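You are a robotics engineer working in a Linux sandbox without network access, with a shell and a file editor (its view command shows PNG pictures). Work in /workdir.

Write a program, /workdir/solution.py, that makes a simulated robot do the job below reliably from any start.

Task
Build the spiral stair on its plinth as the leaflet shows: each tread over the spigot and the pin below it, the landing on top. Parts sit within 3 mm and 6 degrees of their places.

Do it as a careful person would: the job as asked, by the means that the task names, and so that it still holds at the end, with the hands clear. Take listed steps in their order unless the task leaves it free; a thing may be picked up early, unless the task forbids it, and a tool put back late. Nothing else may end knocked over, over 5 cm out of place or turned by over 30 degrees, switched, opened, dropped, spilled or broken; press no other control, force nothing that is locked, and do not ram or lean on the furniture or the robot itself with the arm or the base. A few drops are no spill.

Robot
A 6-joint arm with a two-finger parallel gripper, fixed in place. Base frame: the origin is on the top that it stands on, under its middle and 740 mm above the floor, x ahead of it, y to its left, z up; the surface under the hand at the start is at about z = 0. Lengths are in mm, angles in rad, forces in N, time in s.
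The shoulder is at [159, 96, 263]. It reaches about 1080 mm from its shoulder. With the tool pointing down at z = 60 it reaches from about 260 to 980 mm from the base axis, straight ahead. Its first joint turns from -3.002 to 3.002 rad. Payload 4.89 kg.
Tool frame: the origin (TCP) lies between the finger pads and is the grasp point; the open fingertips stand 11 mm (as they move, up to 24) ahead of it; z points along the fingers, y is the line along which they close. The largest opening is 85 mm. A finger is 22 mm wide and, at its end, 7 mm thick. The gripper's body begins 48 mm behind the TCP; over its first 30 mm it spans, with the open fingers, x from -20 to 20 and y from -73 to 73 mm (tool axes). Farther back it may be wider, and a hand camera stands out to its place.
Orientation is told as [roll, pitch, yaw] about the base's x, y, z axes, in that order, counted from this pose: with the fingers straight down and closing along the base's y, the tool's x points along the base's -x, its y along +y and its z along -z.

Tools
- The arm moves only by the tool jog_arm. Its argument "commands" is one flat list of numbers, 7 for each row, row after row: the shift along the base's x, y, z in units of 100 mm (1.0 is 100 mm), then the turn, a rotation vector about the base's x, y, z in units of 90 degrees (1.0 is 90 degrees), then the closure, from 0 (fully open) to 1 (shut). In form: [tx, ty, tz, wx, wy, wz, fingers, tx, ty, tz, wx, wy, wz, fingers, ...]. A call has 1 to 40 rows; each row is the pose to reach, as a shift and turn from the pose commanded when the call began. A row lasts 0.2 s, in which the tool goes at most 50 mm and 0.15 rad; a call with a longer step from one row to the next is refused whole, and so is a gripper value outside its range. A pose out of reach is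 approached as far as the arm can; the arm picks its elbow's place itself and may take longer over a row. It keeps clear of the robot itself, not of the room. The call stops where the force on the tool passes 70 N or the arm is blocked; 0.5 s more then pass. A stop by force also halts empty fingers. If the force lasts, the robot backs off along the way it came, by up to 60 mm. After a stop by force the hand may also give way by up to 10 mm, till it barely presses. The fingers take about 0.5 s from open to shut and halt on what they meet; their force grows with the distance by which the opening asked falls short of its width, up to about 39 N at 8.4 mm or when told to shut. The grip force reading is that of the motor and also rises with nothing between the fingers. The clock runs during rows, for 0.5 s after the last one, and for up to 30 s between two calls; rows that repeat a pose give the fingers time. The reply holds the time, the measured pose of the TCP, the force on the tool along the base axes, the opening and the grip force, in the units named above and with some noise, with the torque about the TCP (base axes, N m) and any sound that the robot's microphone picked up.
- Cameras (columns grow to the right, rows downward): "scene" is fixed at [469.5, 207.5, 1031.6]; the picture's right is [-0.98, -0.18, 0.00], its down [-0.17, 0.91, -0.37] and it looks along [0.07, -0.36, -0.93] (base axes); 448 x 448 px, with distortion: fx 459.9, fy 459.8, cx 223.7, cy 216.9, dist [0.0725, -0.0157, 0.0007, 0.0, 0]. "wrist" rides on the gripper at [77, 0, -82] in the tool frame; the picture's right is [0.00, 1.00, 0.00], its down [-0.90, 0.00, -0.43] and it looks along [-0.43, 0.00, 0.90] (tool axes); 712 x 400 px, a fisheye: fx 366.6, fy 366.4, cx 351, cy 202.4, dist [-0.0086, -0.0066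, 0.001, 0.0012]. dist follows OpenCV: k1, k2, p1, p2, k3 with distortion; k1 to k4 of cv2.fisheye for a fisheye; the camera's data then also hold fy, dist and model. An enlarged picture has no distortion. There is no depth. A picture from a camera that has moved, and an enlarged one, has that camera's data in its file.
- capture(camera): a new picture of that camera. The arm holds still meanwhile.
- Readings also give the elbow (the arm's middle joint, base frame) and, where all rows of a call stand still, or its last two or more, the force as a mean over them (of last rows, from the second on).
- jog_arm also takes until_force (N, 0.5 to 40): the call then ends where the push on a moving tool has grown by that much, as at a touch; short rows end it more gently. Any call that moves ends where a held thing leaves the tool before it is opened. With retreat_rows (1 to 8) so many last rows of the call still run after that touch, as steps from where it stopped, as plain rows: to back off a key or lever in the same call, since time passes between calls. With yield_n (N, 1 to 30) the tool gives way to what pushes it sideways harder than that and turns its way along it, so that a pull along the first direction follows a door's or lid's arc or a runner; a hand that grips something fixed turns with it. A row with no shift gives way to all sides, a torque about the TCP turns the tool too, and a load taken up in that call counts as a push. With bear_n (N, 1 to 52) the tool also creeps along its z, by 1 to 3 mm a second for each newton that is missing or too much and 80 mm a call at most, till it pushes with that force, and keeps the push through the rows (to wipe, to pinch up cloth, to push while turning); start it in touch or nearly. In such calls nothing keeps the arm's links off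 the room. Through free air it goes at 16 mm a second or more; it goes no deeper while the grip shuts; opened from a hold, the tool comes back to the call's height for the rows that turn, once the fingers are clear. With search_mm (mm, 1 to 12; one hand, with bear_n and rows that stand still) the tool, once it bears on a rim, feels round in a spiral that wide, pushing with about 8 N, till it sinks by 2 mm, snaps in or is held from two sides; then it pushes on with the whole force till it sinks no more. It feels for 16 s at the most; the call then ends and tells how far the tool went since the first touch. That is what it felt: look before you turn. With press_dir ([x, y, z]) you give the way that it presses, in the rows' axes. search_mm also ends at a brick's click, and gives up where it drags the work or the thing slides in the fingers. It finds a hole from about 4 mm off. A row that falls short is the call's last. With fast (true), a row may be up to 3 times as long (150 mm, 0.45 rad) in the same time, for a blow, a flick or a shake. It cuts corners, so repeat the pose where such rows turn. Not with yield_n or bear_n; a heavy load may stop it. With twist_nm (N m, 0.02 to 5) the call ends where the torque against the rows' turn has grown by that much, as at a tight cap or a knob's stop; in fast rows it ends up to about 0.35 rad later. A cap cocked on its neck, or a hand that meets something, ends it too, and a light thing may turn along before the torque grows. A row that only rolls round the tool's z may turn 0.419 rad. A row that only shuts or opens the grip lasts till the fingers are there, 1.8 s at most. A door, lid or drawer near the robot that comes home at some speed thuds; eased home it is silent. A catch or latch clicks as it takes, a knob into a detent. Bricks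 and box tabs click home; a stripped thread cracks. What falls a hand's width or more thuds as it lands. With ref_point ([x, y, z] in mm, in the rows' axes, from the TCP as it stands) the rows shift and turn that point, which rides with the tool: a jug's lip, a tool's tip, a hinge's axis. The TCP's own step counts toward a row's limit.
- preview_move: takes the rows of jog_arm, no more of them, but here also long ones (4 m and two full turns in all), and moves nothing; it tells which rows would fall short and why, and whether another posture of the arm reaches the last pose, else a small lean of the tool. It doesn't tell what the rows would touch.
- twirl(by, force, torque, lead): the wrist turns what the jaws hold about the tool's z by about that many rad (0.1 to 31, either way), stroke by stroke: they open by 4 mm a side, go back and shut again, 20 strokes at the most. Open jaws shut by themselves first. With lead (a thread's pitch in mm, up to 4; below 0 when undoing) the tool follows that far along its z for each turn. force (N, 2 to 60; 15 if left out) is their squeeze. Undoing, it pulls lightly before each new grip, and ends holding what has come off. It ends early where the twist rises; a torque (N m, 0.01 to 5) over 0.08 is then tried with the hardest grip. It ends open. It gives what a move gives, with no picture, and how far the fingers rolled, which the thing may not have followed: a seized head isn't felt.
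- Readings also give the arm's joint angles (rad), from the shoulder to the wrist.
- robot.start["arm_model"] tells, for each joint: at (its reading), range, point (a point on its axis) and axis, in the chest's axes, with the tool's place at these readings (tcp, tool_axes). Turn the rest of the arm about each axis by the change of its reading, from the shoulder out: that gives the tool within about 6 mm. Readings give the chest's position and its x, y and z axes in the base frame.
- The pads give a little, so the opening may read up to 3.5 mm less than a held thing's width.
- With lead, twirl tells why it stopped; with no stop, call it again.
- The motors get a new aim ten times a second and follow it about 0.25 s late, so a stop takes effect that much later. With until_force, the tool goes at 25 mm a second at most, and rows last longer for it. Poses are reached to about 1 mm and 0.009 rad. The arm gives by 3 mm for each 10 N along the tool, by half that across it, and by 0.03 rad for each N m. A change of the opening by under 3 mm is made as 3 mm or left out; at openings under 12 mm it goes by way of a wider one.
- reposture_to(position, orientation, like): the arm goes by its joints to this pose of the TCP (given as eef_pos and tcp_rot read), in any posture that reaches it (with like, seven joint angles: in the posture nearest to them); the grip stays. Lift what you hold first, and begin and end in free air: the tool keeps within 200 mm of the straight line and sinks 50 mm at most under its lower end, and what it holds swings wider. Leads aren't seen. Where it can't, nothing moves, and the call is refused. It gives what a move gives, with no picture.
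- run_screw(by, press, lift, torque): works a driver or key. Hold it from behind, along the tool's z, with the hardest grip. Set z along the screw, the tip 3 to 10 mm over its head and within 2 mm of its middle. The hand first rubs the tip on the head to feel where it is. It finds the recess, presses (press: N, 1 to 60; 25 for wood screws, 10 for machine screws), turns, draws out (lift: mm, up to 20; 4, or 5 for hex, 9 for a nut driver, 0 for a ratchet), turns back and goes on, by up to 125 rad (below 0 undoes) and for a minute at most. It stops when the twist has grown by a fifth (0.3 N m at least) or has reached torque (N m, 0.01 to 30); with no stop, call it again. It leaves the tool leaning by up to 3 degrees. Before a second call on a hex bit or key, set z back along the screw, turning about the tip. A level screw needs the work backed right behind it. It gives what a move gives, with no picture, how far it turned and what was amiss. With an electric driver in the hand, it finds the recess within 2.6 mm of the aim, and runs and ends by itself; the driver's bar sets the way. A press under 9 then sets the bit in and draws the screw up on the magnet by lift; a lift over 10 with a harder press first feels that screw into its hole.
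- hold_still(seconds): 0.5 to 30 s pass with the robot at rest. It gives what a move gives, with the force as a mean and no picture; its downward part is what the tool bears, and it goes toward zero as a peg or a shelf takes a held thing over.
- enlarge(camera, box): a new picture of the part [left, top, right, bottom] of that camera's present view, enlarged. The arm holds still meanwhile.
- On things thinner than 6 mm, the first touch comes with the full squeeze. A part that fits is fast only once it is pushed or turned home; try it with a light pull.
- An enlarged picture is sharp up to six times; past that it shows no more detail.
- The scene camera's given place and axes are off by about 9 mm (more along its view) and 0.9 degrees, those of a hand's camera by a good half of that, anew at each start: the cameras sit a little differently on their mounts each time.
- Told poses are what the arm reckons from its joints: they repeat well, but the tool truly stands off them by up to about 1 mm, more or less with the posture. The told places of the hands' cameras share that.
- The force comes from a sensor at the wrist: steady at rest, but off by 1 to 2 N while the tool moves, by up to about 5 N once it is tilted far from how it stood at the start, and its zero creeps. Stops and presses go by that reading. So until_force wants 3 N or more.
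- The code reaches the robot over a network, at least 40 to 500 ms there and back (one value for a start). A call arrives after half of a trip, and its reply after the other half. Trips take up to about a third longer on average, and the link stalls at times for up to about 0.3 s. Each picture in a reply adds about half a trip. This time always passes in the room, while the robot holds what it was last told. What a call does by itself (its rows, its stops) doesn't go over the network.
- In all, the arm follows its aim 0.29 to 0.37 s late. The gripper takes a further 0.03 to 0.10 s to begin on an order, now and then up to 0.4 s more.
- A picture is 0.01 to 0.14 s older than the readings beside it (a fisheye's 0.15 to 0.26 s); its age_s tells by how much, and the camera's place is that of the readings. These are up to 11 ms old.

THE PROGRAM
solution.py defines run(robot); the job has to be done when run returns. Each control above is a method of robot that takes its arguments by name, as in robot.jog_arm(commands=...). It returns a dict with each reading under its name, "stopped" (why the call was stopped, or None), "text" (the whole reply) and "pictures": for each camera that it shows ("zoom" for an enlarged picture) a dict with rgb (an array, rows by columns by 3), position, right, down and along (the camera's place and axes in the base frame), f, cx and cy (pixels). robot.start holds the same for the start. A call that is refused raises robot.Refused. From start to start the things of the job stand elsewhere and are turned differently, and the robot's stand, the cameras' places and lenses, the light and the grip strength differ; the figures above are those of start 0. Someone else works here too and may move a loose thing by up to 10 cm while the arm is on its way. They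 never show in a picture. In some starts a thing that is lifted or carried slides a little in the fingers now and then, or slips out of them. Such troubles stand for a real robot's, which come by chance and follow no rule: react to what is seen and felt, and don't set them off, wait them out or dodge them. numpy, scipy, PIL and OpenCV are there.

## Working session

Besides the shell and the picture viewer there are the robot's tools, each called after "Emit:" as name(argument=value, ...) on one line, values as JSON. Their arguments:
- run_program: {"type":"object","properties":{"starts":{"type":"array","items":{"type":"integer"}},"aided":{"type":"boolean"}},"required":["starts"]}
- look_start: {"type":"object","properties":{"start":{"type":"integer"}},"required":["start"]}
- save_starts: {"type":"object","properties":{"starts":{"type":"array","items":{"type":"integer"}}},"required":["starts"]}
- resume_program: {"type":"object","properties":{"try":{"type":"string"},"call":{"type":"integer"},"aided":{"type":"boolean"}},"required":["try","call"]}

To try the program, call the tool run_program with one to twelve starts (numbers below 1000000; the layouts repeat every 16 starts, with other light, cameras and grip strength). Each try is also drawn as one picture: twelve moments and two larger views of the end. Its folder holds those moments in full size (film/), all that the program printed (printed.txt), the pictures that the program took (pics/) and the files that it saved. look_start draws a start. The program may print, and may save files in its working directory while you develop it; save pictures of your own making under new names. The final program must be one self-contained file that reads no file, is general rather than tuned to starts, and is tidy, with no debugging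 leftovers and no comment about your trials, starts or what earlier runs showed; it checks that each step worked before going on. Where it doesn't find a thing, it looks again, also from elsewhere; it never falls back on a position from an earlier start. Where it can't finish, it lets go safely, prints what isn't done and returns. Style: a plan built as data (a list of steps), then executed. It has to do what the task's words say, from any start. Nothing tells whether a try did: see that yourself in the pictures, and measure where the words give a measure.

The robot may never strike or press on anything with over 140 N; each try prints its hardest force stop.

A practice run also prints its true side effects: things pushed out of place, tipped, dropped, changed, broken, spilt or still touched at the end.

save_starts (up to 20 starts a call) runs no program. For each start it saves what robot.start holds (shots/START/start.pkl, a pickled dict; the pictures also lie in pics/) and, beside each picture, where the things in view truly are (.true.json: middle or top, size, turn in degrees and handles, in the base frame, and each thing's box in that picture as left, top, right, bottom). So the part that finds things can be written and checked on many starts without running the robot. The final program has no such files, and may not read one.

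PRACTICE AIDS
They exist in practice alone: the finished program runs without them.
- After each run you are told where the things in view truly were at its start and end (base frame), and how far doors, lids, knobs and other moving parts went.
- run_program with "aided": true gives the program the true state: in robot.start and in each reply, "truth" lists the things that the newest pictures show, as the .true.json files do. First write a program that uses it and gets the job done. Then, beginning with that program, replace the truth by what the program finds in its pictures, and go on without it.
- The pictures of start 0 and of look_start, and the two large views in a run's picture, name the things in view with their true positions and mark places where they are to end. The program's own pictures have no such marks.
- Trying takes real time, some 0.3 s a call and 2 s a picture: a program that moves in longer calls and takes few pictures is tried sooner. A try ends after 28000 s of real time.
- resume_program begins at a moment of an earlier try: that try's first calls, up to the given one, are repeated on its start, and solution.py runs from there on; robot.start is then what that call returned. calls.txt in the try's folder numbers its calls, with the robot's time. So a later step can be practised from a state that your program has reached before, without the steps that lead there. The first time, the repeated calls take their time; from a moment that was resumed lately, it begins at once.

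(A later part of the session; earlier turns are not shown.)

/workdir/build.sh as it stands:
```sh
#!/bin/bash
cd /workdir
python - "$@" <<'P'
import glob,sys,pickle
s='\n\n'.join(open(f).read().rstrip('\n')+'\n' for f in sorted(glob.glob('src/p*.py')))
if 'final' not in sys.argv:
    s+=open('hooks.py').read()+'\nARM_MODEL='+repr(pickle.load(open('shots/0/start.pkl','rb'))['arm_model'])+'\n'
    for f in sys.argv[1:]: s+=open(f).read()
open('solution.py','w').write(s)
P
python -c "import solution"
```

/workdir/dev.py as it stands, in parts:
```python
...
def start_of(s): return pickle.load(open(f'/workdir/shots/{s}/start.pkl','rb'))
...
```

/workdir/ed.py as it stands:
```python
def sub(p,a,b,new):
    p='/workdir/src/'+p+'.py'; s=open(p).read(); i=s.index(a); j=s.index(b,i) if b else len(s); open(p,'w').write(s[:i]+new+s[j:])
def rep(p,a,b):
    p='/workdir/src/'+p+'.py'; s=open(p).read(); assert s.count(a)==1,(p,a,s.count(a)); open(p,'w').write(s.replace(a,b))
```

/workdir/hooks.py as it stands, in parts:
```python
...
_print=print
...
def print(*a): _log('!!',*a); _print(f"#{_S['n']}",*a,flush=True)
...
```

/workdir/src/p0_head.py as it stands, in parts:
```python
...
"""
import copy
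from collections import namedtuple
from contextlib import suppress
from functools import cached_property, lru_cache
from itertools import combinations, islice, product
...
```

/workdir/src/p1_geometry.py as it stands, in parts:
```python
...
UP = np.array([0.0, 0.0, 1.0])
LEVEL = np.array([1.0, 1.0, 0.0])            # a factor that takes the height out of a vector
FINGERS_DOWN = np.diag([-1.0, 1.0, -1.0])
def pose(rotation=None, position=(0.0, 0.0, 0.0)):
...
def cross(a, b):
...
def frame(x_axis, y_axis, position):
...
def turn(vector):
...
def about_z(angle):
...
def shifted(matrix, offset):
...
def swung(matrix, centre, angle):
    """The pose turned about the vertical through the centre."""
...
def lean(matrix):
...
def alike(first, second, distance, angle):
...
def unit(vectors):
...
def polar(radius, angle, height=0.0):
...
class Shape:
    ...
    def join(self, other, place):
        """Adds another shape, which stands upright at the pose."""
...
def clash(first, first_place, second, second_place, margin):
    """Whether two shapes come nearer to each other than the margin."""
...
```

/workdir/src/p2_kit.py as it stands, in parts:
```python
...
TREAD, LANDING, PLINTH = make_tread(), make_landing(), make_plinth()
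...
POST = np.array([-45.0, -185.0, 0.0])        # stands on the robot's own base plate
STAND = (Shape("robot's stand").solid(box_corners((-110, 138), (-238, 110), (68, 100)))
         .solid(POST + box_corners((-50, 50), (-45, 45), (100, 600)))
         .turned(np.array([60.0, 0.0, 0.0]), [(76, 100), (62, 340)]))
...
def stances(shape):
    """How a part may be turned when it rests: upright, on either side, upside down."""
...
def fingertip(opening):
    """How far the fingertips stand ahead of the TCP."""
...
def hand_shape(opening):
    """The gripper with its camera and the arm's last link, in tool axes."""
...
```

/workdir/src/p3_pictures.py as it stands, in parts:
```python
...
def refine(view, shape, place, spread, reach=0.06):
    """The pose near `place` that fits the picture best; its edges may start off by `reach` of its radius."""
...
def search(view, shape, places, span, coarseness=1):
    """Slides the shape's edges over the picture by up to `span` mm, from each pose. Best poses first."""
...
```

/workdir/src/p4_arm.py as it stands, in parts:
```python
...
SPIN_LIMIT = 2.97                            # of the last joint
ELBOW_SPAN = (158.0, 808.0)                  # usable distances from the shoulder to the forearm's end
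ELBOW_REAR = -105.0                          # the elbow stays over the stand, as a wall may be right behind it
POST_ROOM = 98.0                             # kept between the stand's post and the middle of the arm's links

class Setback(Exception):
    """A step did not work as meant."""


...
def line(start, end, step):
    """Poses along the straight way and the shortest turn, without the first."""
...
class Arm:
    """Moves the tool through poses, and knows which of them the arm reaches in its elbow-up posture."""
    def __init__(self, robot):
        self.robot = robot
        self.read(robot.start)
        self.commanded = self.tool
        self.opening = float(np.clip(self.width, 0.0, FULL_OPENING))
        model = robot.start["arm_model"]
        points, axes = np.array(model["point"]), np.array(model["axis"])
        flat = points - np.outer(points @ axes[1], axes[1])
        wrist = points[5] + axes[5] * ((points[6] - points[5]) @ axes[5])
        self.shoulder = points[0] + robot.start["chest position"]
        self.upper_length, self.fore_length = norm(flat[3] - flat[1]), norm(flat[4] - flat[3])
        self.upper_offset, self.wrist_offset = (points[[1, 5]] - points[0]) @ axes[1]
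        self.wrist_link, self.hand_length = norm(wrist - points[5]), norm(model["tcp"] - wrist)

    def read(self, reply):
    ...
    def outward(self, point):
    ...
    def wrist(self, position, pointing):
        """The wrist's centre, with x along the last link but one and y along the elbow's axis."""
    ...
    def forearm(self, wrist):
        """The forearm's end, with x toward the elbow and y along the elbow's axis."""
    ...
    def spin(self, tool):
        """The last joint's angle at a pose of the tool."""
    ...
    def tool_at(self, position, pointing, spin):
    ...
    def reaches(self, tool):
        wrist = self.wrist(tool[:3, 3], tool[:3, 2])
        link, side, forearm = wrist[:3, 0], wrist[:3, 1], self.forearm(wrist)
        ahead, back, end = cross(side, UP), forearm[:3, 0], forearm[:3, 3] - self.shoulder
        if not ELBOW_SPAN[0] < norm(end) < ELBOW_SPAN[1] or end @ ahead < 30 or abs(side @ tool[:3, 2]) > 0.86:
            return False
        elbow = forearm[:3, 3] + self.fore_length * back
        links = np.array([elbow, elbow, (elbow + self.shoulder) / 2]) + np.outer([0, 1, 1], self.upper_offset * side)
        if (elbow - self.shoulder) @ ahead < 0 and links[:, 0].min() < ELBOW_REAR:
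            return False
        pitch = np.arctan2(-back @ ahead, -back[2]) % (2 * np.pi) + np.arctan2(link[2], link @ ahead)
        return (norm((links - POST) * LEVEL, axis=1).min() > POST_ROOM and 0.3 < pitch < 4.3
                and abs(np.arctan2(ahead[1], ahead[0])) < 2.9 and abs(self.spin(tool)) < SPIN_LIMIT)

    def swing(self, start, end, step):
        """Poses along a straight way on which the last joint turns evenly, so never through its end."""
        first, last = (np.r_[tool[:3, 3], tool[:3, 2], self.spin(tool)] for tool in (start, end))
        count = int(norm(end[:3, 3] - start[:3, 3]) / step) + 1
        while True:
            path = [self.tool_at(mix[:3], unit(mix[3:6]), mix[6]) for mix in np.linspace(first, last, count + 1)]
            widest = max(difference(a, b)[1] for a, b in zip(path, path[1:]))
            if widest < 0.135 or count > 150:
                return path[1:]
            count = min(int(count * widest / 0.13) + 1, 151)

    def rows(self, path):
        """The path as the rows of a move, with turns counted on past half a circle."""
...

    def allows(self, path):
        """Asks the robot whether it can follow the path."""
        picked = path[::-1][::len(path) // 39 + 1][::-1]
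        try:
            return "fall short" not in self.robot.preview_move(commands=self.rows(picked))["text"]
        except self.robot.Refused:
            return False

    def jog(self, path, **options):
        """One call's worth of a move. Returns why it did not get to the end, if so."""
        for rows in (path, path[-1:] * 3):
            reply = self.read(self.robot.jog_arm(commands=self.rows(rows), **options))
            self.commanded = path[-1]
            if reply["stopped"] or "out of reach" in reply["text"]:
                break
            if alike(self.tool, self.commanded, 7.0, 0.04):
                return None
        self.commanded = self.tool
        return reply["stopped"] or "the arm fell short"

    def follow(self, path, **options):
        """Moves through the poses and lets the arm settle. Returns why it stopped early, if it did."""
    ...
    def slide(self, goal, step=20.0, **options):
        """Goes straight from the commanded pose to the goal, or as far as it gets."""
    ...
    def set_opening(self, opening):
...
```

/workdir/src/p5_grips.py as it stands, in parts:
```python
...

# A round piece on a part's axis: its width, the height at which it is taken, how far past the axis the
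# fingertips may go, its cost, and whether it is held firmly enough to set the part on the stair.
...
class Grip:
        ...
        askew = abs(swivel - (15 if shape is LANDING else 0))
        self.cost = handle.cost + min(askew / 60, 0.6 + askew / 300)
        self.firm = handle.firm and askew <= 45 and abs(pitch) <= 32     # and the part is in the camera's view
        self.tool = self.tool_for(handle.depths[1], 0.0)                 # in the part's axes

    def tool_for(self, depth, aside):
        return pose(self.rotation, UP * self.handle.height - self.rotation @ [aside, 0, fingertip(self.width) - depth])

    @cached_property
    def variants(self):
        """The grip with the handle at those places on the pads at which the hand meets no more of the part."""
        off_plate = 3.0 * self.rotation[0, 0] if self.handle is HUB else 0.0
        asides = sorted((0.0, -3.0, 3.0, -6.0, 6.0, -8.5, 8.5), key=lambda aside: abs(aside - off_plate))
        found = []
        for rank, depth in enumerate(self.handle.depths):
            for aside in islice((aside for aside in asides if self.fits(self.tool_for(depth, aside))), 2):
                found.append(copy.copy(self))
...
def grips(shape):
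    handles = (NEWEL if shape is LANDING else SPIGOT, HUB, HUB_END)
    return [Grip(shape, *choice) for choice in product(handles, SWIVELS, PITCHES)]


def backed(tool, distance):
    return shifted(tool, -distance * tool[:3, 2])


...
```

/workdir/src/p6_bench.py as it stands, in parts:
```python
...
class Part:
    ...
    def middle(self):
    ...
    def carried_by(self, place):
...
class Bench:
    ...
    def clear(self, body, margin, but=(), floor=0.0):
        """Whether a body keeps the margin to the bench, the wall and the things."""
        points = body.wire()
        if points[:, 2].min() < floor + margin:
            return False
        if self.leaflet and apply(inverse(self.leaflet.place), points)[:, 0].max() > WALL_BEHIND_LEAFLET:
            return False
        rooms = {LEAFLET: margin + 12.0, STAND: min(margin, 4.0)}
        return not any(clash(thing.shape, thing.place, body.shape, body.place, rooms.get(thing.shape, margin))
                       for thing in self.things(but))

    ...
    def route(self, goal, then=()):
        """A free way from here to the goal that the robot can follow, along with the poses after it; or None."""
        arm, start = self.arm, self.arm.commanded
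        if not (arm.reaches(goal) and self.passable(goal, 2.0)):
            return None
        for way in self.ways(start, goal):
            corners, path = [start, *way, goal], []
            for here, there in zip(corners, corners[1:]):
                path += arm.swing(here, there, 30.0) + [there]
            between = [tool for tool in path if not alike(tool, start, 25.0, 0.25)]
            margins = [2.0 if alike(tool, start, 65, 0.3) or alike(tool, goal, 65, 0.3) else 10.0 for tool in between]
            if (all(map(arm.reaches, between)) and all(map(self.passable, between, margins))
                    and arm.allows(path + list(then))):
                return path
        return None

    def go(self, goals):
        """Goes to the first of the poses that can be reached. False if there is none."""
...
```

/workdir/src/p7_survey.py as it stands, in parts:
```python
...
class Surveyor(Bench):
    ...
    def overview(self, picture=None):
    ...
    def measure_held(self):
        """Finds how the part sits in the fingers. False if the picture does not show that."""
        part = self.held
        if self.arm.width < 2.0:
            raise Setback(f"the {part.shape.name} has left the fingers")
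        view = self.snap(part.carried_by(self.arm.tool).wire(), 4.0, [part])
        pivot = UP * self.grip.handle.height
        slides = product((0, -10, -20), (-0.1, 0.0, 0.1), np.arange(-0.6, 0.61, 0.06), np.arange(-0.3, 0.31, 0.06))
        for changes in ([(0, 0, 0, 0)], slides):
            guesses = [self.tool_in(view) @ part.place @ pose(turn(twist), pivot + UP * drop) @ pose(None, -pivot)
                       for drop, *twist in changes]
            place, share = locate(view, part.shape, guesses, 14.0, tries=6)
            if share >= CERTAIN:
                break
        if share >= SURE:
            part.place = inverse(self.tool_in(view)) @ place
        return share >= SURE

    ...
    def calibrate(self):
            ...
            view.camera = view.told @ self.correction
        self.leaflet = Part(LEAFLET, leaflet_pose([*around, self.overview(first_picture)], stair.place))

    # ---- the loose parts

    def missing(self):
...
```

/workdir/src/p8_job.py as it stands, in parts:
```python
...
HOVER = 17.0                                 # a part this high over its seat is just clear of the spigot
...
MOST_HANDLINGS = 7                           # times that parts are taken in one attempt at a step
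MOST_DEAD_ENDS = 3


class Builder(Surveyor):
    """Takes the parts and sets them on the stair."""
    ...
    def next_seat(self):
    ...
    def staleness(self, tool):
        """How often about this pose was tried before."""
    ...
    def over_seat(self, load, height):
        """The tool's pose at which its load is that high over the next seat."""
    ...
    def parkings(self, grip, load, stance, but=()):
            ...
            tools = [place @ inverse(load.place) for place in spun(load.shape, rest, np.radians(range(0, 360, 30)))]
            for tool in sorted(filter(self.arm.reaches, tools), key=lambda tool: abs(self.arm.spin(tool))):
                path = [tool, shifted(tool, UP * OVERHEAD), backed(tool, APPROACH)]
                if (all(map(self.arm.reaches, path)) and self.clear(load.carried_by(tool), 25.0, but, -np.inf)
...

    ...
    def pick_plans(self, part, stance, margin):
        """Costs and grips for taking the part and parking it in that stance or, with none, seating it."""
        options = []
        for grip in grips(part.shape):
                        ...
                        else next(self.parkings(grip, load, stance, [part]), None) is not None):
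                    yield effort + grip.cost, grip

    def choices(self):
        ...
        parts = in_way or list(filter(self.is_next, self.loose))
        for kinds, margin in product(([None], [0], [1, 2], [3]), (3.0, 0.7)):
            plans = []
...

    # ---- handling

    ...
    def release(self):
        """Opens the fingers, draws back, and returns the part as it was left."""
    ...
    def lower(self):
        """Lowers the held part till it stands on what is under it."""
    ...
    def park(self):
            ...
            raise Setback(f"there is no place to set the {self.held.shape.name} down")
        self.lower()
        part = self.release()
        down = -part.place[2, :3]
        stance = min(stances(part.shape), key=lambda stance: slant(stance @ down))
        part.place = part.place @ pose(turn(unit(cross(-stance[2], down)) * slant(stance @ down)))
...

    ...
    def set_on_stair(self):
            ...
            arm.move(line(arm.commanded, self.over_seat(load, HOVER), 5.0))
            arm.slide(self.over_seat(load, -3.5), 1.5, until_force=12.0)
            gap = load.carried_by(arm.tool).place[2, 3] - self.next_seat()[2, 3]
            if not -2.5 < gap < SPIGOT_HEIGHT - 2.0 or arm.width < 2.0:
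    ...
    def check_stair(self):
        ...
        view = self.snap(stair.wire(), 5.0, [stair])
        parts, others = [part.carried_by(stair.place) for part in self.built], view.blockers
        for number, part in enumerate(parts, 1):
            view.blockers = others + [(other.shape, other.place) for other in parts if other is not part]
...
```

View /tmp/m.png

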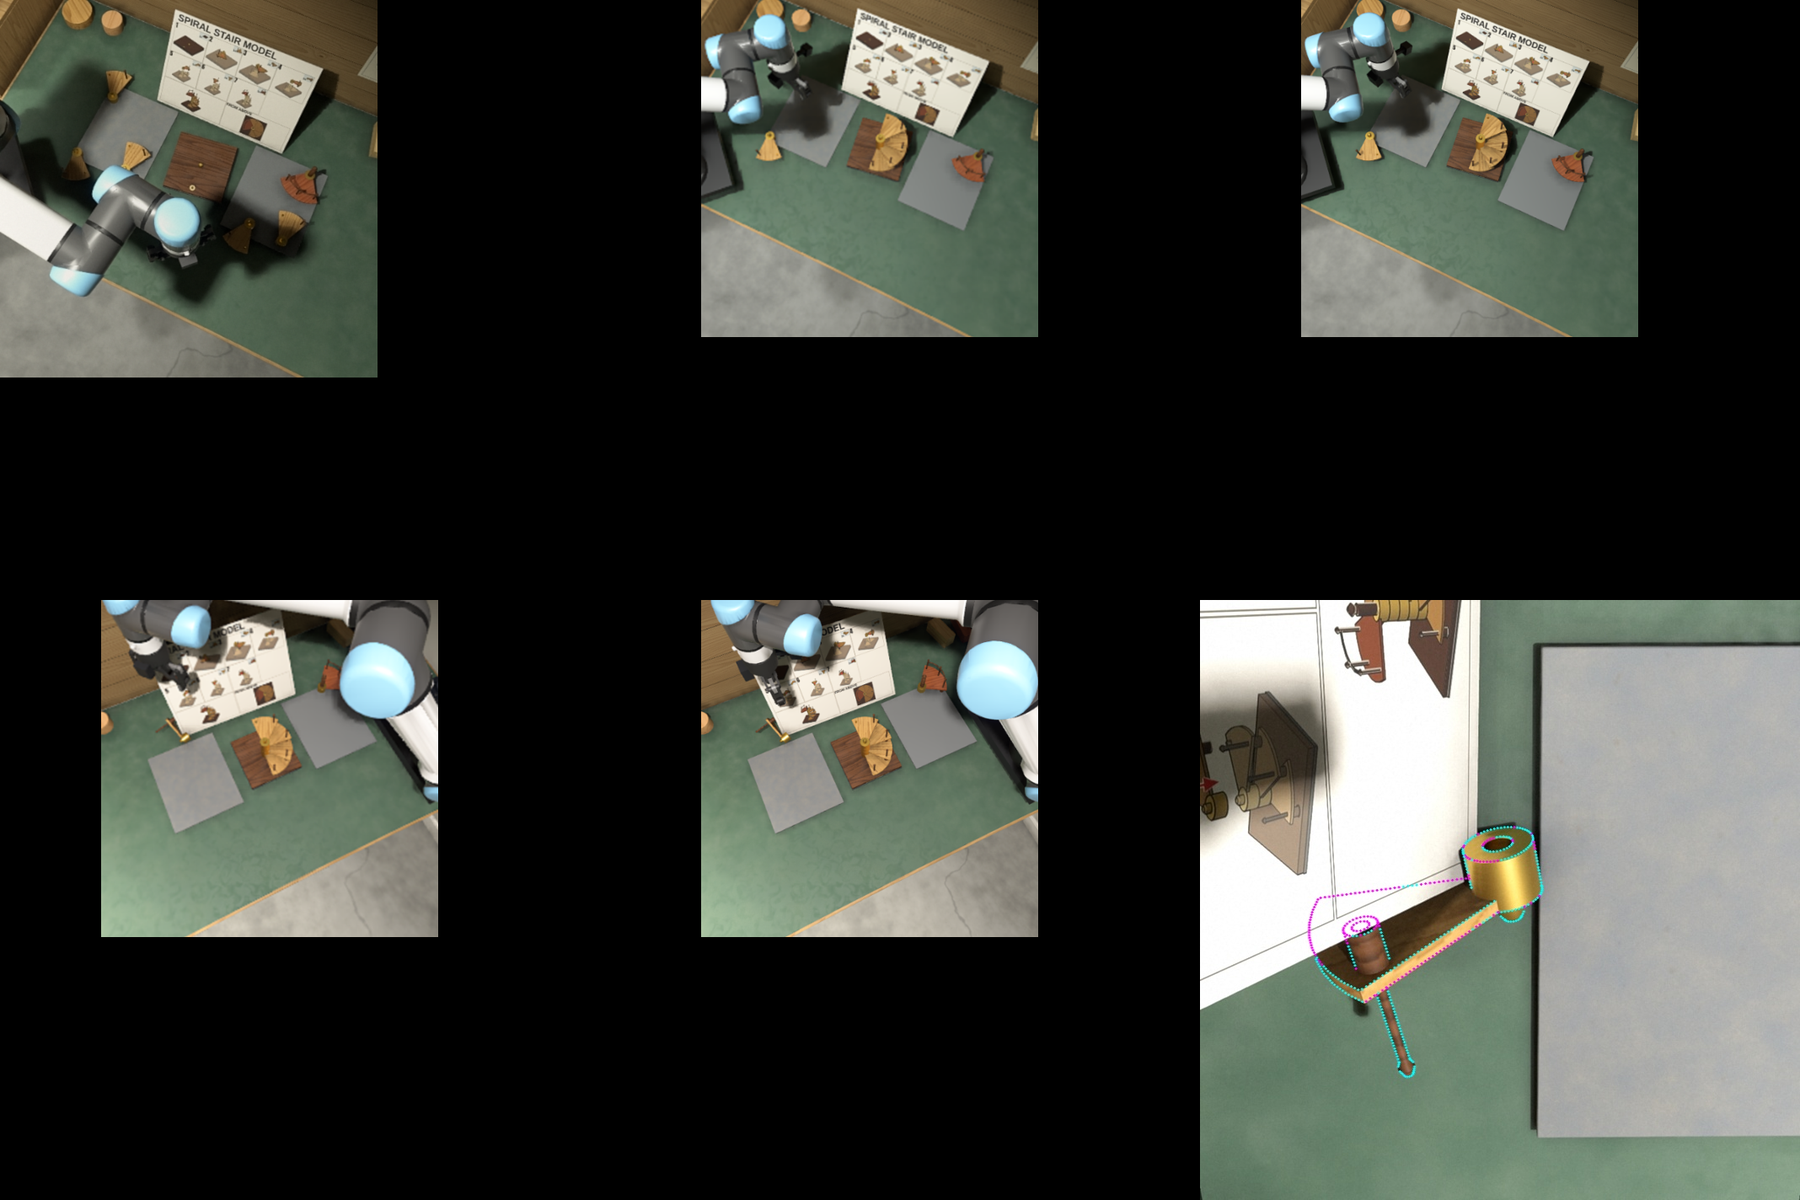

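```bash
cd /workdir && cat > stat.py <<'E'
import glob,re,sys
for d in sorted(sum((glob.glob(f'runs/{r}_start*') for r in sys.argv[1:]),[]),key=lambda d:(d[5:8],int(re.search(r'start(\d+)',d)[1]))):
    out=[]
    for l in open(d+'/log.txt'):
        m=re.search(r'approach .* lean ([\d.]+) grip w([\d.]+) cost ([\d.]+) .* lean ([\d.]+)',l)
        if m: out.append(('' if float(m[1])<20 else 'T')+f'w{m[2]}'+(f'/{m[3]}' if float(m[3])>2.5 else ''))
        elif '!!' in l and out:
            out[-1]+='[OUT]' if 'left the' in l else '[slid]' if 'slid' in l else '[mv]' if 'no longer' in l or 'shifted' in l else '' if 'END' in l or 'is built' in l else '[!]'
        elif ' park ' in l: out[-1]+='p'
    print(d[5:],' '.join(out))
E
python stat.py 014 016
cat > x_probe.py <<'E'

def _run(robot):
    arm=Arm(robot); rng=np.random.default_rng(int(abs(robot.start['eef_pos'][0]*10))); data=[]
    _print(robot.start['eef_pos'],robot.start['tcp_rot'])
    for d,w in((.003,0),(.006,0),(.014,0),(0,.002),(0,.004)):
        for k in range(10): r=robot.jog_arm(commands=[d,0,0,0,0,w,0]*3)
        _print(d*100,w*np.pi/2,r['eef_pos'],r['tcp_rot'])
    arm.read(r); arm.commanded=arm.tool
    b=np.arctan2(*arm.outward(arm.tool[:3,3])[1::-1])
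    while len(data)<450:
        a=b+rng.uniform(-1.5,1.5)
        p=arm.shoulder*LEVEL+polar(rng.uniform(190,420),a,rng.uniform(30,300))
        tool=arm.tool_at(p,unit(np.r_[rng.normal(size=2)*.3,-1]),rng.uniform(-2.9,2.9))
        if not arm.reaches(tool) or clash(STAND,np.eye(4),hand_shape(46),tool,1): continue
        far=arm.tool_at(arm.shoulder*LEVEL+polar(520.,a,250.),-UP,arm.spin(tool))
        mid=arm.tool_at(arm.shoulder*LEVEL+polar(520.,(a+b)/2,250.),-UP,(arm.spin(tool)+arm.spin(arm.tool))/2)
        path=arm.swing(arm.tool,mid,40)+arm.swing(mid,far,40)+arm.swing(far,tool,20)
        if not all(map(arm.reaches,path[5:])): continue
        path=path[::-1][::len(path)//39+1][::-1]
        data.append((path,robot.preview_move(commands=arm.rows(path))['text']))
    _pickle.dump(data,open('probe.pkl','wb'))
E
./build.sh x_probe.py
```

```text
014_start0 w30 w30 w30 w30 w12/7.3p w30 w14
014_start4 w30[OUT] w30[mv] w30 w30 w30 w30[OUT] w12/5.5p Tw30/4.0p Tw12/7.7p w30 Tw30/4.9p Tw30/5.7[!] Tw30/5.7p Tw12/8.5p w30 w14[mv] w14
014_start5 w30[mv] w30 w30 w30 w30 w12/7.6p w30 w14
014_start9 w30 w30 w30 w30[mv] w30[OUT][!][!][!][!][!][!][!][!][!]
014_start11 w30[mv] w30[!]p w30 w30 w30 w30 w30 w14
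014_start12 
016_start1 w30[mv] w30 w30 w30 w30 w12/7.6p w30[OUT] Tw30/5.7p Tw30/5.7p w30 w14
016_start2 w30 w30 w30[OUT] w30 w12/7.6[OUT] w30[!][!][!][!]
016_start3 w30 w30 w30 w30 w12/4.8p w30 w14
016_start4 w30 w30 w30[OUT] w30 w30 w30[OUT] w30/3.0 w14[OUT] w14[OUT] w14
016_start6 w30 w30[!] w30 w30 w30 w14[!]
016_start7 w30 w30 w30 w30 w12/7.3[!] w12/7.7[mv] w30 w14
016_start8 w30 w30[OUT] w30 w30 w30 w30 w14
016_start9 w30 w30 w30 w30[mv] w30 w12/6.1p w30 w14[OUT] Tw30/5.3[!] Tw30/6.2p Tw30/5.0p Tw30/5.0p Tw30/5.0p Tw30/5.8p Tw30/5.6p Tw30/5.0p[!] Tw30/5.8[slid] Tw30/5.0[OUT] Tw14p w14
016_start10 w30 w30 w30 w30[!][!][!][!]
016_start12 w30[mv] w30 w30 w30 w30 w12/6.1[OUT] w30[OUT] Tw30/4.5p w30[OUT] w30 w14
016_start13 w30 w30 w30 w30 w30 w14
016_start14 w30[mv] w30 w30 w30 w30 w12/6.1p w30[OUT] w30[OUT] Tw12/6.1p w30 w14
```

Emit:
run_program(starts=[0,10], aided=true)

```text
start 0: the program ran to its end; ended at 179 s after 500 calls; force stops 0; side effects: none; picture: runs/017_start0/film.png
truly, at the start (base frame, mm): stair plinth middle [502.0, -277.0, 17.0], turned -171.0 degrees; stair tread middle [735.0, -262.0, 46.0], turned -3.0 degrees; stair tread middle [782.0, -28.0, 38.0], turned 80.0 degrees; stair tread middle [842.0, -388.0, 46.0], turned -28.0 degrees; stair tread middle [323.0, -187.0, 46.0], turned -85.0 degrees; stair tread middle [202.0, -187.0, 46.0], turned -92.0 degrees; stair landing middle [221.0, -344.0, 52.0], turned 86.0 degrees; leaflet middle [514.0, -512.0, 133.0], turned -178.0 degrees; tread board middle [752.0, -257.0, 4.0], turned -179.0 degrees; landing board middle [265.0, -260.0, 4.0], turned 180.0 degrees
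truly, at the end (base frame, mm): stair plinth middle [502.0, -277.0, 17.0], turned -171.0 degrees; stair tread middle [735.0, -262.0, 46.0], turned -3.0 degrees; stair tread middle [782.0, -28.0, 38.0], turned 80.0 degrees; stair tread middle [842.0, -388.0, 46.0], turned -28.0 degrees; stair tread middle [323.0, -187.0, 46.0], turned -85.0 degrees; stair tread middle [202.0, -187.0, 46.0], turned -92.0 degrees; stair landing middle [221.0, -344.0, 52.0], turned 86.0 degrees; leaflet middle [514.0, -512.0, 133.0], turned -178.0 degrees; tread board middle [752.0, -257.0, 4.0], turned -179.0 degrees; landing board middle [265.0, -260.0, 4.0], turned 180.0 degrees
[536.6, -302.3, 242.7] [0.0, 0.0, 0.0]
0.3 0.0 [539.8, -301.6, 242.9] [0.0, 0.0, 0.0]
0.6 0.0 [546.0, -302.1, 242.4] [0.0, 0.0, 0.0]
1.4000000000000001 0.0 [559.4, -302.0, 243.0] [0.0, 0.0, 0.0]
0 0.0031415926535897933 [559.4, -302.0, 242.9] [0.0, 0.0, 0.026]
0 0.006283185307179587 [559.5, -302.0, 242.8] [0.0, 0.0, 0.096]
#500 END built None calls 500 real 112 cpu 5

start 10: the program ran to its end; ended at 152 s after 500 calls; force stops 0; side effects: none; picture: runs/017_start10/film.png
truly, at the start (base frame, mm): stair plinth middle [168.0, 604.0, 17.0], turned 53.0 degrees; stair tread middle [39.0, 262.0, 46.0], turned -19.0 degrees; stair tread middle [82.0, 418.0, 46.0], turned 129.0 degrees; stair tread middle [-164.0, 446.0, 46.0], turned 147.0 degrees; stair tread middle [400.0, 646.0, 46.0], turned -55.0 degrees; stair tread middle [432.0, 768.0, 46.0], turned 133.0 degrees; stair landing middle [332.0, 865.0, 52.0], turned -75.0 degrees
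truly, at the end (base frame, mm): stair plinth middle [168.0, 604.0, 17.0], turned 53.0 degrees; stair tread middle [39.0, 262.0, 46.0], turned -19.0 degrees; stair tread middle [82.0, 418.0, 46.0], turned 129.0 degrees; stair tread middle [-164.0, 446.0, 46.0], turned 147.0 degrees; stair tread middle [400.0, 646.0, 46.0], turned -55.0 degrees; stair tread middle [432.0, 768.0, 46.0], turned 133.0 degrees; stair landing middle [332.0, 865.0, 52.0], turned -75.0 degrees
[425.2, 459.1, 326.3] [0.0, 0.0, 0.0]
0.3 0.0 [428.2, 458.8, 326.1] [0.0, 0.0, 0.0]
0.6 0.0 [434.4, 459.2, 325.8] [0.0, 0.0, 0.0]
1.4000000000000001 0.0 [448.5, 459.0, 326.8] [0.0, 0.0, 0.0]
0 0.0031415926535897933 [448.5, 459.0, 326.7] [0.0, 0.0, 0.026]
0 0.006283185307179587 [448.5, 459.0, 326.5] [0.0, 0.0, 0.096]
#500 END built None calls 500 real 96 cpu 4
```

```bash
cd /workdir && cat > d.py <<'E'
from dev import *
import re,collections
class R: start=start_of(0)
arm=Arm(R)
rows=[]
cnt=collections.Counter()
for s in (0,10):
    for path,text in pickle.load(open(f'runs/017_start{s}/probe.pkl','rb')):
        m=re.search(r'\(row (\d+): ([^;]*); short by ([\d.]+)',text)
        cnt[s,m and m[2]]+=1
        if m and len(rows)<3: print(text)
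        if not m: rows.append((path[-1],0))
        else:
            k=int(m[1])-1; rows.append((path[k],1 if 'body' in m[2] else 2))
print(cnt)
pickle.dump(rows,open('/tmp/rows.pkl','wb'))
import cv2
im=np.full((900,1800,3),255,np.uint8)
for t,bad in rows:
    w=arm.wrist(t[:3,3],t[:3,2]); f=arm.forearm(w); e=f[:3,3]; el=e+arm.fore_length*f[:3,0]
    col=[(0,160,0),(255,0,0),(0,0,255)][bad]
    for k,p in enumerate((t[:3,3],e,el+arm.upper_offset*w[:3,1])):
        cv2.circle(im,(int(300+600*k+p[0]*.55),int(250-p[1]*.55)),2,col,-1)
        cv2.circle(im,(int(50+600*k+norm(arm.outward(p))),int(890-p[2]*.55)),2,col,-1)
for k in range(3): cv2.circle(im,(int(300+600*k+33),250),5,(0,0,0),1); cv2.circle(im,(int(300+600*k-25),352),25,(0,0,0),1); cv2.line(im,(50+600*k,500),(50+600*k,890),(0,0,0))
Image.fromarray(im).save('/tmp/m.png')
print(arm.upper_offset,arm.wrist_offset,arm.wrist_link,arm.hand_length)
E
python d.py
```

```text
Counter({(10, None): 433, (0, None): 394, (0, "the arm would meet the robot's body"): 56, (10, "the arm would meet the robot's body"): 17})
137.97645 133.97478 100.01743369609164 242.08000118261373
```

View /tmp/m.png

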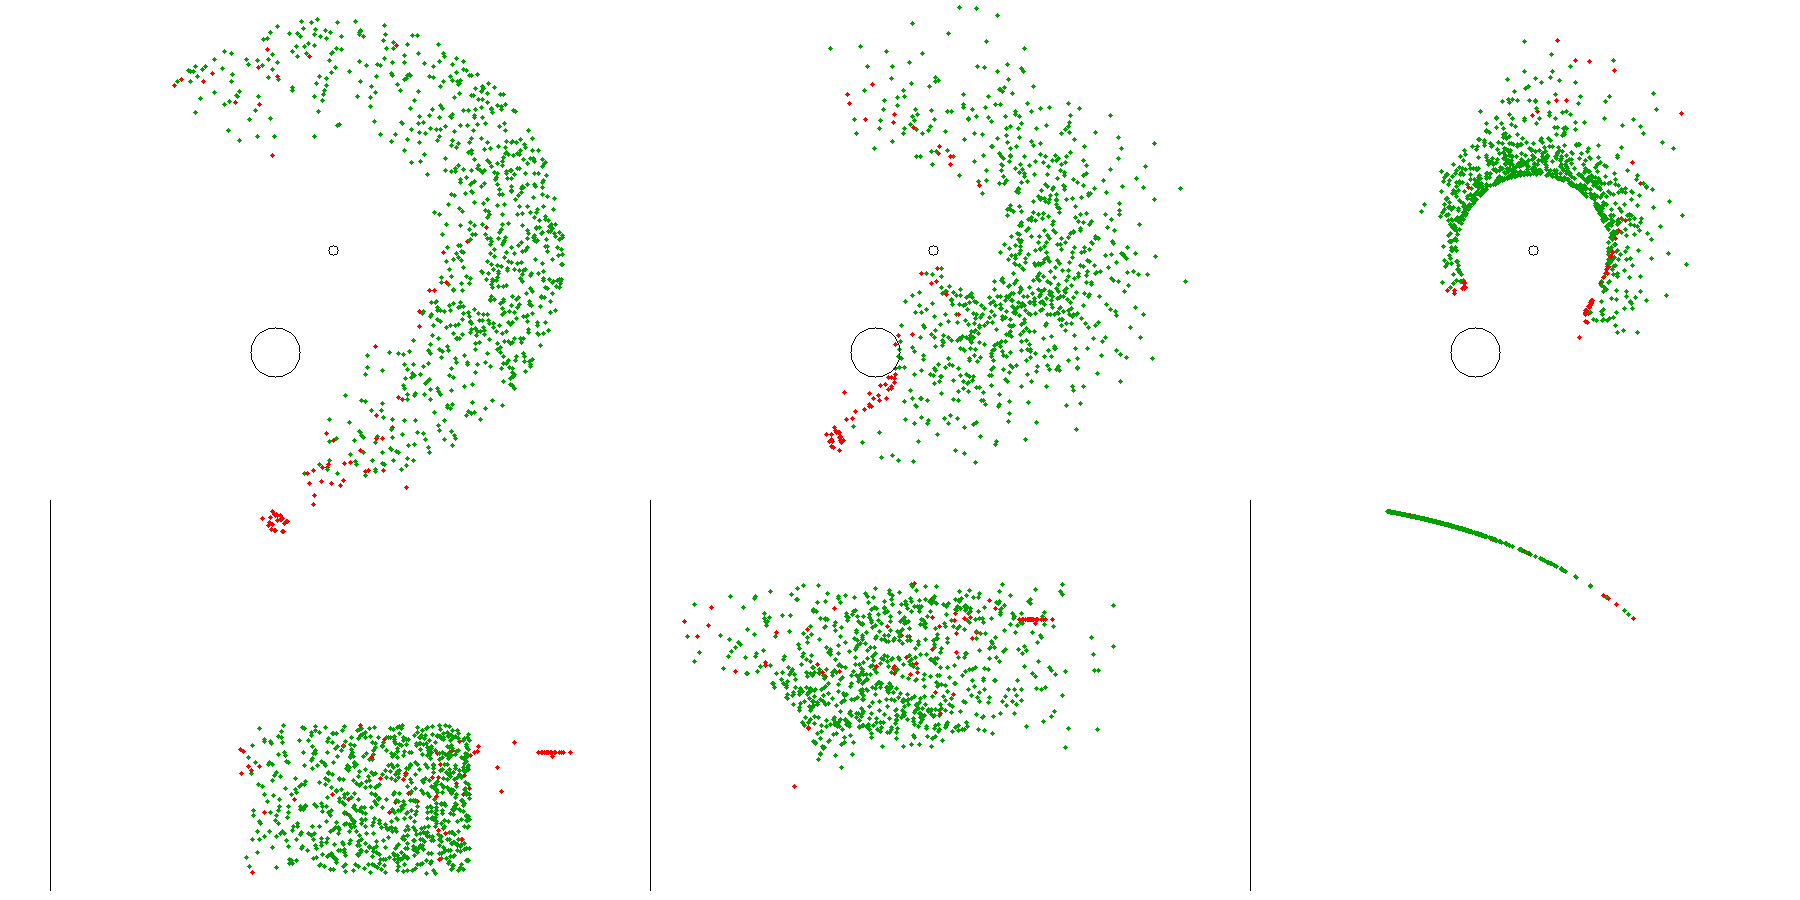

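```bash
cd /workdir && cat > d.py <<'E'
from dev import *
class R: start=start_of(0)
arm=Arm(R)
rows=pickle.load(open('/tmp/rows.pkl','rb'))
F=[]
for t,bad in rows:
    w=arm.wrist(t[:3,3],t[:3,2]); f=arm.forearm(w); e=f[:3,3]; el=e+arm.fore_length*f[:3,0]; side=w[:3,1]; ahead=cross(side,UP); back=f[:3,0]
    pitch = np.arctan2(-back @ ahead, -back[2]) % (2 * np.pi) + np.arctan2(w[2,0], w[:3,0] @ ahead)
    dist=lambda a,b: norm((np.linspace(a,b,20)-POST)*LEVEL,axis=1).min()
    F.append([bad,np.degrees(np.arctan2(ahead[1],ahead[0])),dist(arm.shoulder+138*side,el+138*side),dist(e,el),dist(e,w[:3,3]),norm(e-arm.shoulder),(e-arm.shoulder)@ahead,(el-arm.shoulder)@ahead,pitch,side@t[:3,2],arm.spin(t),*t[:3,3]])
F=np.array(F); np.set_printoptions(precision=1,linewidth=200)
print('bad j1 upper fore wrist span endahead elbowahead pitch roll spin xyz')
g=F[F[:,0]==0]; b=F[F[:,0]>0]
print(g.min(0)); print(g.max(0)); print(np.sort(g[:,3])[:12],np.sort(g[:,2])[:12], np.sort(b[:,3])[:60])
for r in b[b[:,3]>75]: print(' '.join(f'{x:.1f}' for x in r))
E
python d.py
```

```text
bad j1 upper fore wrist span endahead elbowahead pitch roll spin xyz
[   0.  -118.2  109.8   21.    43.1  158.1   37.2 -352.8    1.1   -0.7   -2.9 -222.6 -409.5   30.1]
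[  0.  123.2 350.5 437.7 651.5 528.6 463.1 244.4   3.6   0.6   2.9 477.9 418.4 300. ]
[21.  34.9 43.1 44.1 44.4 48.4 49.6 50.3 50.9 57.3 57.9 67.3] [109.8 114.9 117.  123.8 124.4 130.4 130.6 130.7 130.9 131.4 132.6 134.5] [  4.8   4.9   5.    5.1   5.8   6.2   6.3   7.3   7.6   8.6   8.7   9.3   9.7  11.4  11.6  12.9  12.9  13.2  13.4  13.5  13.8  14.3  15.6  16.   16.1  18.1  18.3  18.7  18.7  22.1  23.8  26.8  28.1
  28.8  30.6  31.9  33.8  33.9  37.1  37.9  38.2  39.8  43.1  44.4  45.3  47.   47.3  47.6  47.6  47.7  49.1  51.1  74.3 121.7 139.4 143.  160.7 164.8 165.  165.7]
1.0 -58.7 339.8 185.7 186.0 189.9 115.2 -210.4 1.7 0.3 -0.9 303.9 14.6 165.4
1.0 -115.5 261.5 164.8 140.7 203.5 47.9 -339.8 1.6 0.0 -1.1 136.5 -176.1 211.1
1.0 -55.2 342.2 191.6 193.0 185.1 116.0 -201.4 1.8 0.5 -0.4 339.6 41.1 174.4
1.0 86.6 112.5 139.4 377.7 215.1 175.1 -87.5 2.3 0.1 1.8 -72.8 265.5 139.7
1.0 117.4 122.6 215.9 422.9 298.9 267.7 6.0 2.6 -0.1 2.3 -214.6 309.6 173.4
1.0 105.9 117.4 191.1 432.8 301.4 256.2 -32.6 2.2 -0.5 2.2 -40.2 314.8 203.3
1.0 -68.7 331.2 165.0 165.0 241.6 126.3 -237.2 1.4 0.2 -0.2 261.0 -4.7 217.0
1.0 118.9 119.2 215.8 470.1 376.5 322.7 6.1 2.1 -0.1 -0.8 -227.8 298.9 208.5
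1.0 107.2 120.6 195.5 418.8 280.8 243.5 -26.2 2.5 0.0 1.4 -175.7 306.2 169.4
1.0 110.0 118.9 199.3 486.1 396.1 320.5 -21.4 1.6 -0.2 2.0 -116.7 268.8 241.0
1.0 -73.1 326.7 165.7 165.7 158.5 85.2 -242.2 1.9 0.2 -1.4 265.6 -59.8 140.8
1.0 -84.2 313.3 168.5 168.5 226.2 58.2 -330.8 1.4 0.2 -2.7 244.3 -73.3 225.3
1.0 -91.7 302.6 160.7 160.7 257.6 61.6 -330.0 1.2 0.2 -0.9 234.9 -74.5 255.1
1.0 78.1 215.6 296.5 366.4 161.0 158.1 86.9 2.5 0.0 -1.4 -49.4 170.9 32.2
1.0 -75.5 324.0 189.2 189.2 228.3 34.6 -357.4 1.6 -0.0 1.6 218.1 -111.2 252.4
1.0 99.1 117.8 177.5 414.0 267.4 226.3 -48.2 2.6 -0.3 2.8 -59.7 363.7 205.3
1.0 79.1 122.7 121.7 380.2 217.3 172.7 -100.5 2.5 0.3 0.2 -76.1 332.0 175.0
1.0 86.5 117.3 143.0 391.5 232.1 189.2 -82.6 2.6 -0.3 0.1 17.6 351.2 201.5
1.0 119.7 117.6 218.1 453.7 349.6 306.5 10.5 2.2 -0.4 0.3 -159.8 320.4 203.7
1.0 54.3 265.6 356.3 356.3 162.5 144.3 326.0 4.3 -0.0 -1.3 176.2 371.6 55.6
```

```bash
cd /workdir && python - <<'E'
from ed import *
sub('p5_grips','# A round piece','    @cached_property','''# A place at which a part can be held: its pose in the part's axes, its width, how far past it the fingertips may
# go, the tool's possible swivels about its z, its cost, and whether it is firm enough to set the part on the stair.
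Handle = namedtuple("Handle", "place width depths swivels cost firm")
ALL_ROUND = (-8, 8, -172, 172, *range(-165, 181, 15))
PITCHES = (0, *(side * pitch for pitch in (8, 16, 24, 32, 40, 50, 60, 75, 90, 105, 120, 135, 150) for side in (-1, 1)))
HUB = Handle(pose(None, UP * 15), 30, (9.0, 5.5), ALL_ROUND, 1.0, True)
HUB_END = Handle(pose(None, UP * 6), 30, (9.0, 5.5, 3.0), ALL_ROUND, 4.0, False)
SPIGOT = Handle(pose(None, UP * 30), 12, (7.0, 4.8, 3.3, 2.0), ALL_ROUND, 4.0, False)
NEWEL = Handle(pose(None, UP * 47), 14, (18.0, 8.0, 4.0), ALL_ROUND, 0.0, True)
PLATES = [Handle(frame(polar(1.0, angle + np.pi / 2), UP, polar(66.0, angle, 20.85)), 6, (18.0, 8.0, 0.0), (0, 180),
                 2.0, False) for angle in np.radians([-1.0, 38.0])]


class Grip:
    """A way to hold a part by a handle, with the tool swivelled about it and pitched (in degrees)."""

    def __init__(self, shape, handle, swivel, pitch):
        self.shape, self.handle, self.width, self.opening = shape, handle, handle.width, handle.width + 16
        self.rotation = (handle.place[:3, :3] @ about_z(np.radians(swivel + 180)) @ FINGERS_DOWN
                         @ turn([0, np.radians(pitch), 0]))
        askew = abs(swivel - (15 if shape is LANDING else 0)) if handle.swivels is ALL_ROUND else abs(pitch)
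        self.cost = handle.cost + min(askew / 60, 0.6 + askew / 300)
        self.firm = handle.firm and askew <= 45 and abs(pitch) <= 32     # and the part is in the camera's view
        self.tool = self.tool_for(handle.depths[1], 0.0)                 # in the part's axes

    def tool_for(self, depth, aside):
        return pose(self.rotation, self.handle.place[:3, 3] - self.rotation @ [aside, 0, fingertip(self.width) - depth])

''')
sub('p5_grips','    handles = (NEWEL','def backed','''    handles = (HUB, HUB_END, NEWEL, *PLATES) if shape is LANDING else (HUB, HUB_END, SPIGOT, PLATES[0])
    return [Grip(shape, handle, *angles) for handle in handles for angles in product(handle.swivels, PITCHES)]


''')
rep('p7_survey','pivot = UP * self.grip.handle.height','pivot = self.grip.handle.place[:3, 3]')
sub('p4_arm','ELBOW_REAR =','\n\nclass Setback','''ELBOW_REAR = 165.0                           # the elbow stays over the stand, as a wall may be right behind it
POST_ROOM = (128.0, 60.0)                    # from the stand's post to the middles of upper arm and forearm
''')
rep('p4_arm','''        self.commanded = self.tool
        self.opening''','''        self.commanded = self.tool
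        self.rear = np.array([-1.0, 0.0, 0.0])           # the way to where a wall may be
        self.opening''')
sub('p4_arm','        links = np.array([elbow','    def swing','''        upper_arm = np.linspace(self.shoulder, elbow, 5) + self.upper_offset * side
        links = np.array([upper_arm, np.linspace(elbow, forearm[:3, 3], 5)])
        if (elbow - self.shoulder) @ ahead < 0 and ((links - self.shoulder) @ self.rear).max() > ELBOW_REAR:
            return False
        pitch = np.arctan2(-back @ ahead, -back[2]) % (2 * np.pi) + np.arctan2(link[2], link @ ahead)
        return (all(norm((links - POST) * LEVEL, axis=2).min(1) > POST_ROOM) and 0.3 < pitch < 4.2
                and abs(np.arctan2(ahead[1], ahead[0])) < 2.9 and abs(self.spin(tool)) < SPIN_LIMIT)

''')
sub('p4_arm','    def allows(','    def jog','''    def first_refused(self, path):
        """Asks the robot about the path. Returns the first pose that it would not reach, if any."""
        picked = path[::-1][::len(path) // 39 + 1][::-1]
        try:
            text = self.robot.preview_move(commands=self.rows(picked))["text"]
        except self.robot.Refused:
            return picked[0]
        row = re.search(r"\\(row (\\d+):", text)
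        return picked[int(row[1]) - 1 if row else 0] if "fall short" in text else None

''')
rep('p0_head','import copy\n','import copy\nimport heapq\nimport re\n')
sub('p6_bench','            if (all(map(arm.reaches, between))','        return None\n\n    def go','''            if all(map(arm.reaches, between)) and all(map(self.passable, between, margins)):
                refused = arm.first_refused(path + list(then))
                if refused is None:
                    return path
                if any(alike(refused, tool, 35.0, 0.2) for tool in (goal, *then)):
                    break
''')
rep('p6_bench','LEAFLET: margin + 12.0,','LEAFLET: min(4 * margin, margin + 12.0),')
rep('p7_survey','''self.overview(first_picture)], stair.place))
''','''self.overview(first_picture)], stair.place))
        along = self.leaflet.place[:3, 1]
        self.arm.rear = -along * np.sign(self.arm.outward(stair.place[:3, 3]) @ along)
''')
sub('p8_job','        for kinds, margin in product(([None]','    # ---- handling','''        for kinds, margin in STAGES:
            aims = [(part, None if kind is None else stances(part.shape)[kind]) for part, kind in product(parts, kinds)]
            plans = [self.pick_plans(part, stance, margin) for part, stance in aims
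                     if stance is None or lean(stance) < lean(part.place) + 0.6]
            yield from (plan[1:] for plan in islice(heapq.merge(*plans, key=lambda plan: plan[0]), 30))

''')
rep('p8_job','''MOST_DEAD_ENDS = 3
''','''MOST_DEAD_ENDS = 3
# What is tried with a part, in turn: to seat it (None) or to park it in one of its stances, and with what margin.
STAGES = [*product(([None], [0], [1, 2], [3]), (3.0, 0.7)), ([0, 1, 2, 3], -1.5)]
''')
rep('p8_job','''        """Costs and grips for taking the part and parking it in that stance or, with none, seating it."""
        options = []''','''        """Ways (cost, part, grip) to take the part and park it in that stance or, with none, seat it."""
        options, distance = [], norm(part.middle() - self.stair.middle())''')
rep('p8_job','yield effort + grip.cost, grip','yield effort + grip.cost + distance / 300, part, grip')
rep('p8_job','''            for tool in sorted(filter(self.arm.reaches, tools), key=lambda tool: abs(self.arm.spin(tool))):
''','''            for tool in sorted(tools, key=lambda tool: abs(self.arm.spin(tool)) + 5 * self.staleness(tool)):
''')
rep('p8_job','''        self.lower()
        part = self.release()
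''','''        self.lower()
        self.tried.append(self.arm.tool)
        part = self.release()
''')
rep('p8_job','''            arm.slide(self.over_seat(load, -3.5), 1.5, until_force=12.0)
''','''            miss = (self.next_seat() - load.carried_by(arm.tool).place)[:3, 3] * LEVEL
            ends = [shifted(self.over_seat(load, height), 0.7 * miss) for height in (HOVER, -3.5)]
            arm.follow(ends[:1] + line(*ends, 1.5), until_force=12.0)
''')
rep('p8_job','''        parts, others = [part.carried_by(stair.place) for part in self.built], view.blockers
''','''        whole = refine(view, stair.shape, stair.place, (5, 5, 5, 0.02, 0.02, 0.02))
        parts, others = [part.carried_by(whole) for part in self.built], view.blockers
''')
E
cat > d.py <<'E'
from dev import *
for s in (11,27,43,59,10,26):
    class R: start=start_of(s)
    arm=Arm(R); t=arm.tool
    out=[]
    for a in np.arange(0,.5,.04):
        u=swung(t,arm.shoulder,a); w=arm.wrist(u[:3,3],u[:3,2]); f=arm.forearm(w); e=f[:3,3]; el=e+arm.fore_length*f[:3,0]
        out.append((int(norm((np.linspace(e,el,5)-POST)*LEVEL,axis=1).min()),int(arm.reaches(u))))
    print(s,t[:3,3],out)
E
python d.py; cat x_drop.py
```

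```text
11 [-261.1 -730.7  431.9] [(104, 0), (103, 1), (103, 1), (104, 1), (105, 1), (108, 1), (112, 1), (117, 1), (122, 1), (128, 1), (134, 1), (141, 1), (148, 1)]
27 [-162.4 -758.7  350.9] [(76, 1), (78, 1), (82, 1), (87, 1), (92, 1), (98, 1), (105, 1), (112, 1), (119, 1), (127, 1), (135, 1), (143, 1), (151, 1)]
43 [-195.8 -751.2  299.5] [(78, 1), (79, 1), (81, 1), (85, 1), (89, 1), (95, 1), (101, 1), (107, 1), (114, 1), (121, 1), (129, 1), (137, 1), (145, 1)]
59 [ 468.3 -254.   345.9] [(201, 1), (205, 1), (208, 1), (211, 1), (214, 1), (215, 1), (214, 1), (213, 1), (213, 1), (212, 1), (211, 1), (211, 1), (210, 1)]
10 [425.2 459.1 326.3] [(302, 1), (303, 1), (304, 1), (305, 1), (305, 1), (306, 1), (306, 1), (307, 1), (307, 1), (307, 1), (307, 1), (307, 1), (307, 1)]
26 [ 33.2 535.6 311.4] [(261, 1), (260, 1), (260, 1), (259, 1), (258, 1), (257, 1), (257, 1), (256, 1), (255, 1), (254, 1), (253, 1), (252, 1), (250, 1)]

def _run(robot):
    b=Builder(robot); arm=b.arm; _S['b']=b
    if robot.start['eef_pos'][0]<-100:
        p=arm.tool[:3,3]
        path=arm.swing(arm.tool,arm.tool_at(p+[400,200,0],-UP,-1.5),30)
        print(robot.preview_move(commands=arm.rows(path))['text'])
        r=robot.jog_arm(commands=arm.rows(path)); print(r['text'],r['stopped'])
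        return
    b.find_plinth(); b.calibrate(); b.find_parts()
    rng=np.random.default_rng(int(abs(robot.start['eef_pos'][0])))
    front=heading(b.leaflet.place)+np.pi
    spots=[(190,-170),(230,0),(190,170)]
    for k,shape in enumerate([TREAD,LANDING,TREAD,TREAD]):
        try:
            b.pick(shape)
            here=(arm.tool@b.held.place)[:3,3]*[1,1,0]
            if k<3: here=b.stair.place[:3,3]+polar(spots[k][0],front)+polar(spots[k][1],front+np.pi/2)
            goals=[]
            for _ in range(200):
                a=rng.uniform(0,6.28); l=rng.uniform(1.25,1.5) if k<3 else 1.0
                goals.append(arm.tool_at(here+UP*(105 if k<3 else 135),polar(np.sin(l),a,-np.cos(l)),rng.uniform(-2.9,2.9)))
            b.go(goals)
            arm.set_opening(85.0); b.held=None
            arm.slide(shifted(arm.commanded,UP*120))
            part=Part(shape,pose(None,here-shape.middle*[1,1,0]))
            for spin in (-1.5,1.0):
                b.look_at(part,330,spin,0.35); b.snap(); b.snap(apply(part.place,shape.wire),60)
        except Setback as e:
            print(k,e); b.held=None
    robot.capture(camera='scene')
```

```bash
cd /workdir && cat > x_drop.py <<'E'

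# practice only: put parts into awkward poses to exercise the recovery
_pick=Builder.pick; _D=dict(rng=None,done=set())
def pick(self):
    _pick(self)
    arm=self.arm
    if _D['rng'] is None: _D['rng']=np.random.default_rng(int(abs(self.robot.start['eef_pos'][0]*10)))
    rng=_D['rng']; level=len(self.built)
    if level in _D['done'] or level in (0,2): return
    _D['done'].add(level)
    here=self.held.carried_by(arm.tool).middle()*LEVEL
    f=rng.uniform(0,.75); here=here*(1-f)+self.stair.place[:3,3]*LEVEL*f
    goals=[]
    for k in range(200):
        a=rng.uniform(0,6.28); l=rng.uniform(.7,1.4)
        goals.append(arm.tool_at(here+UP*(120+k),polar(np.sin(l),a,-np.cos(l)),rng.uniform(-2.9,2.9)))
    if self.go(goals):
        arm.set_opening(60.0); arm.set_opening(0.0)
        raise Setback('TEST DROP')
Builder.pick=pick
E
./build.sh
```

```text
(no output)
```

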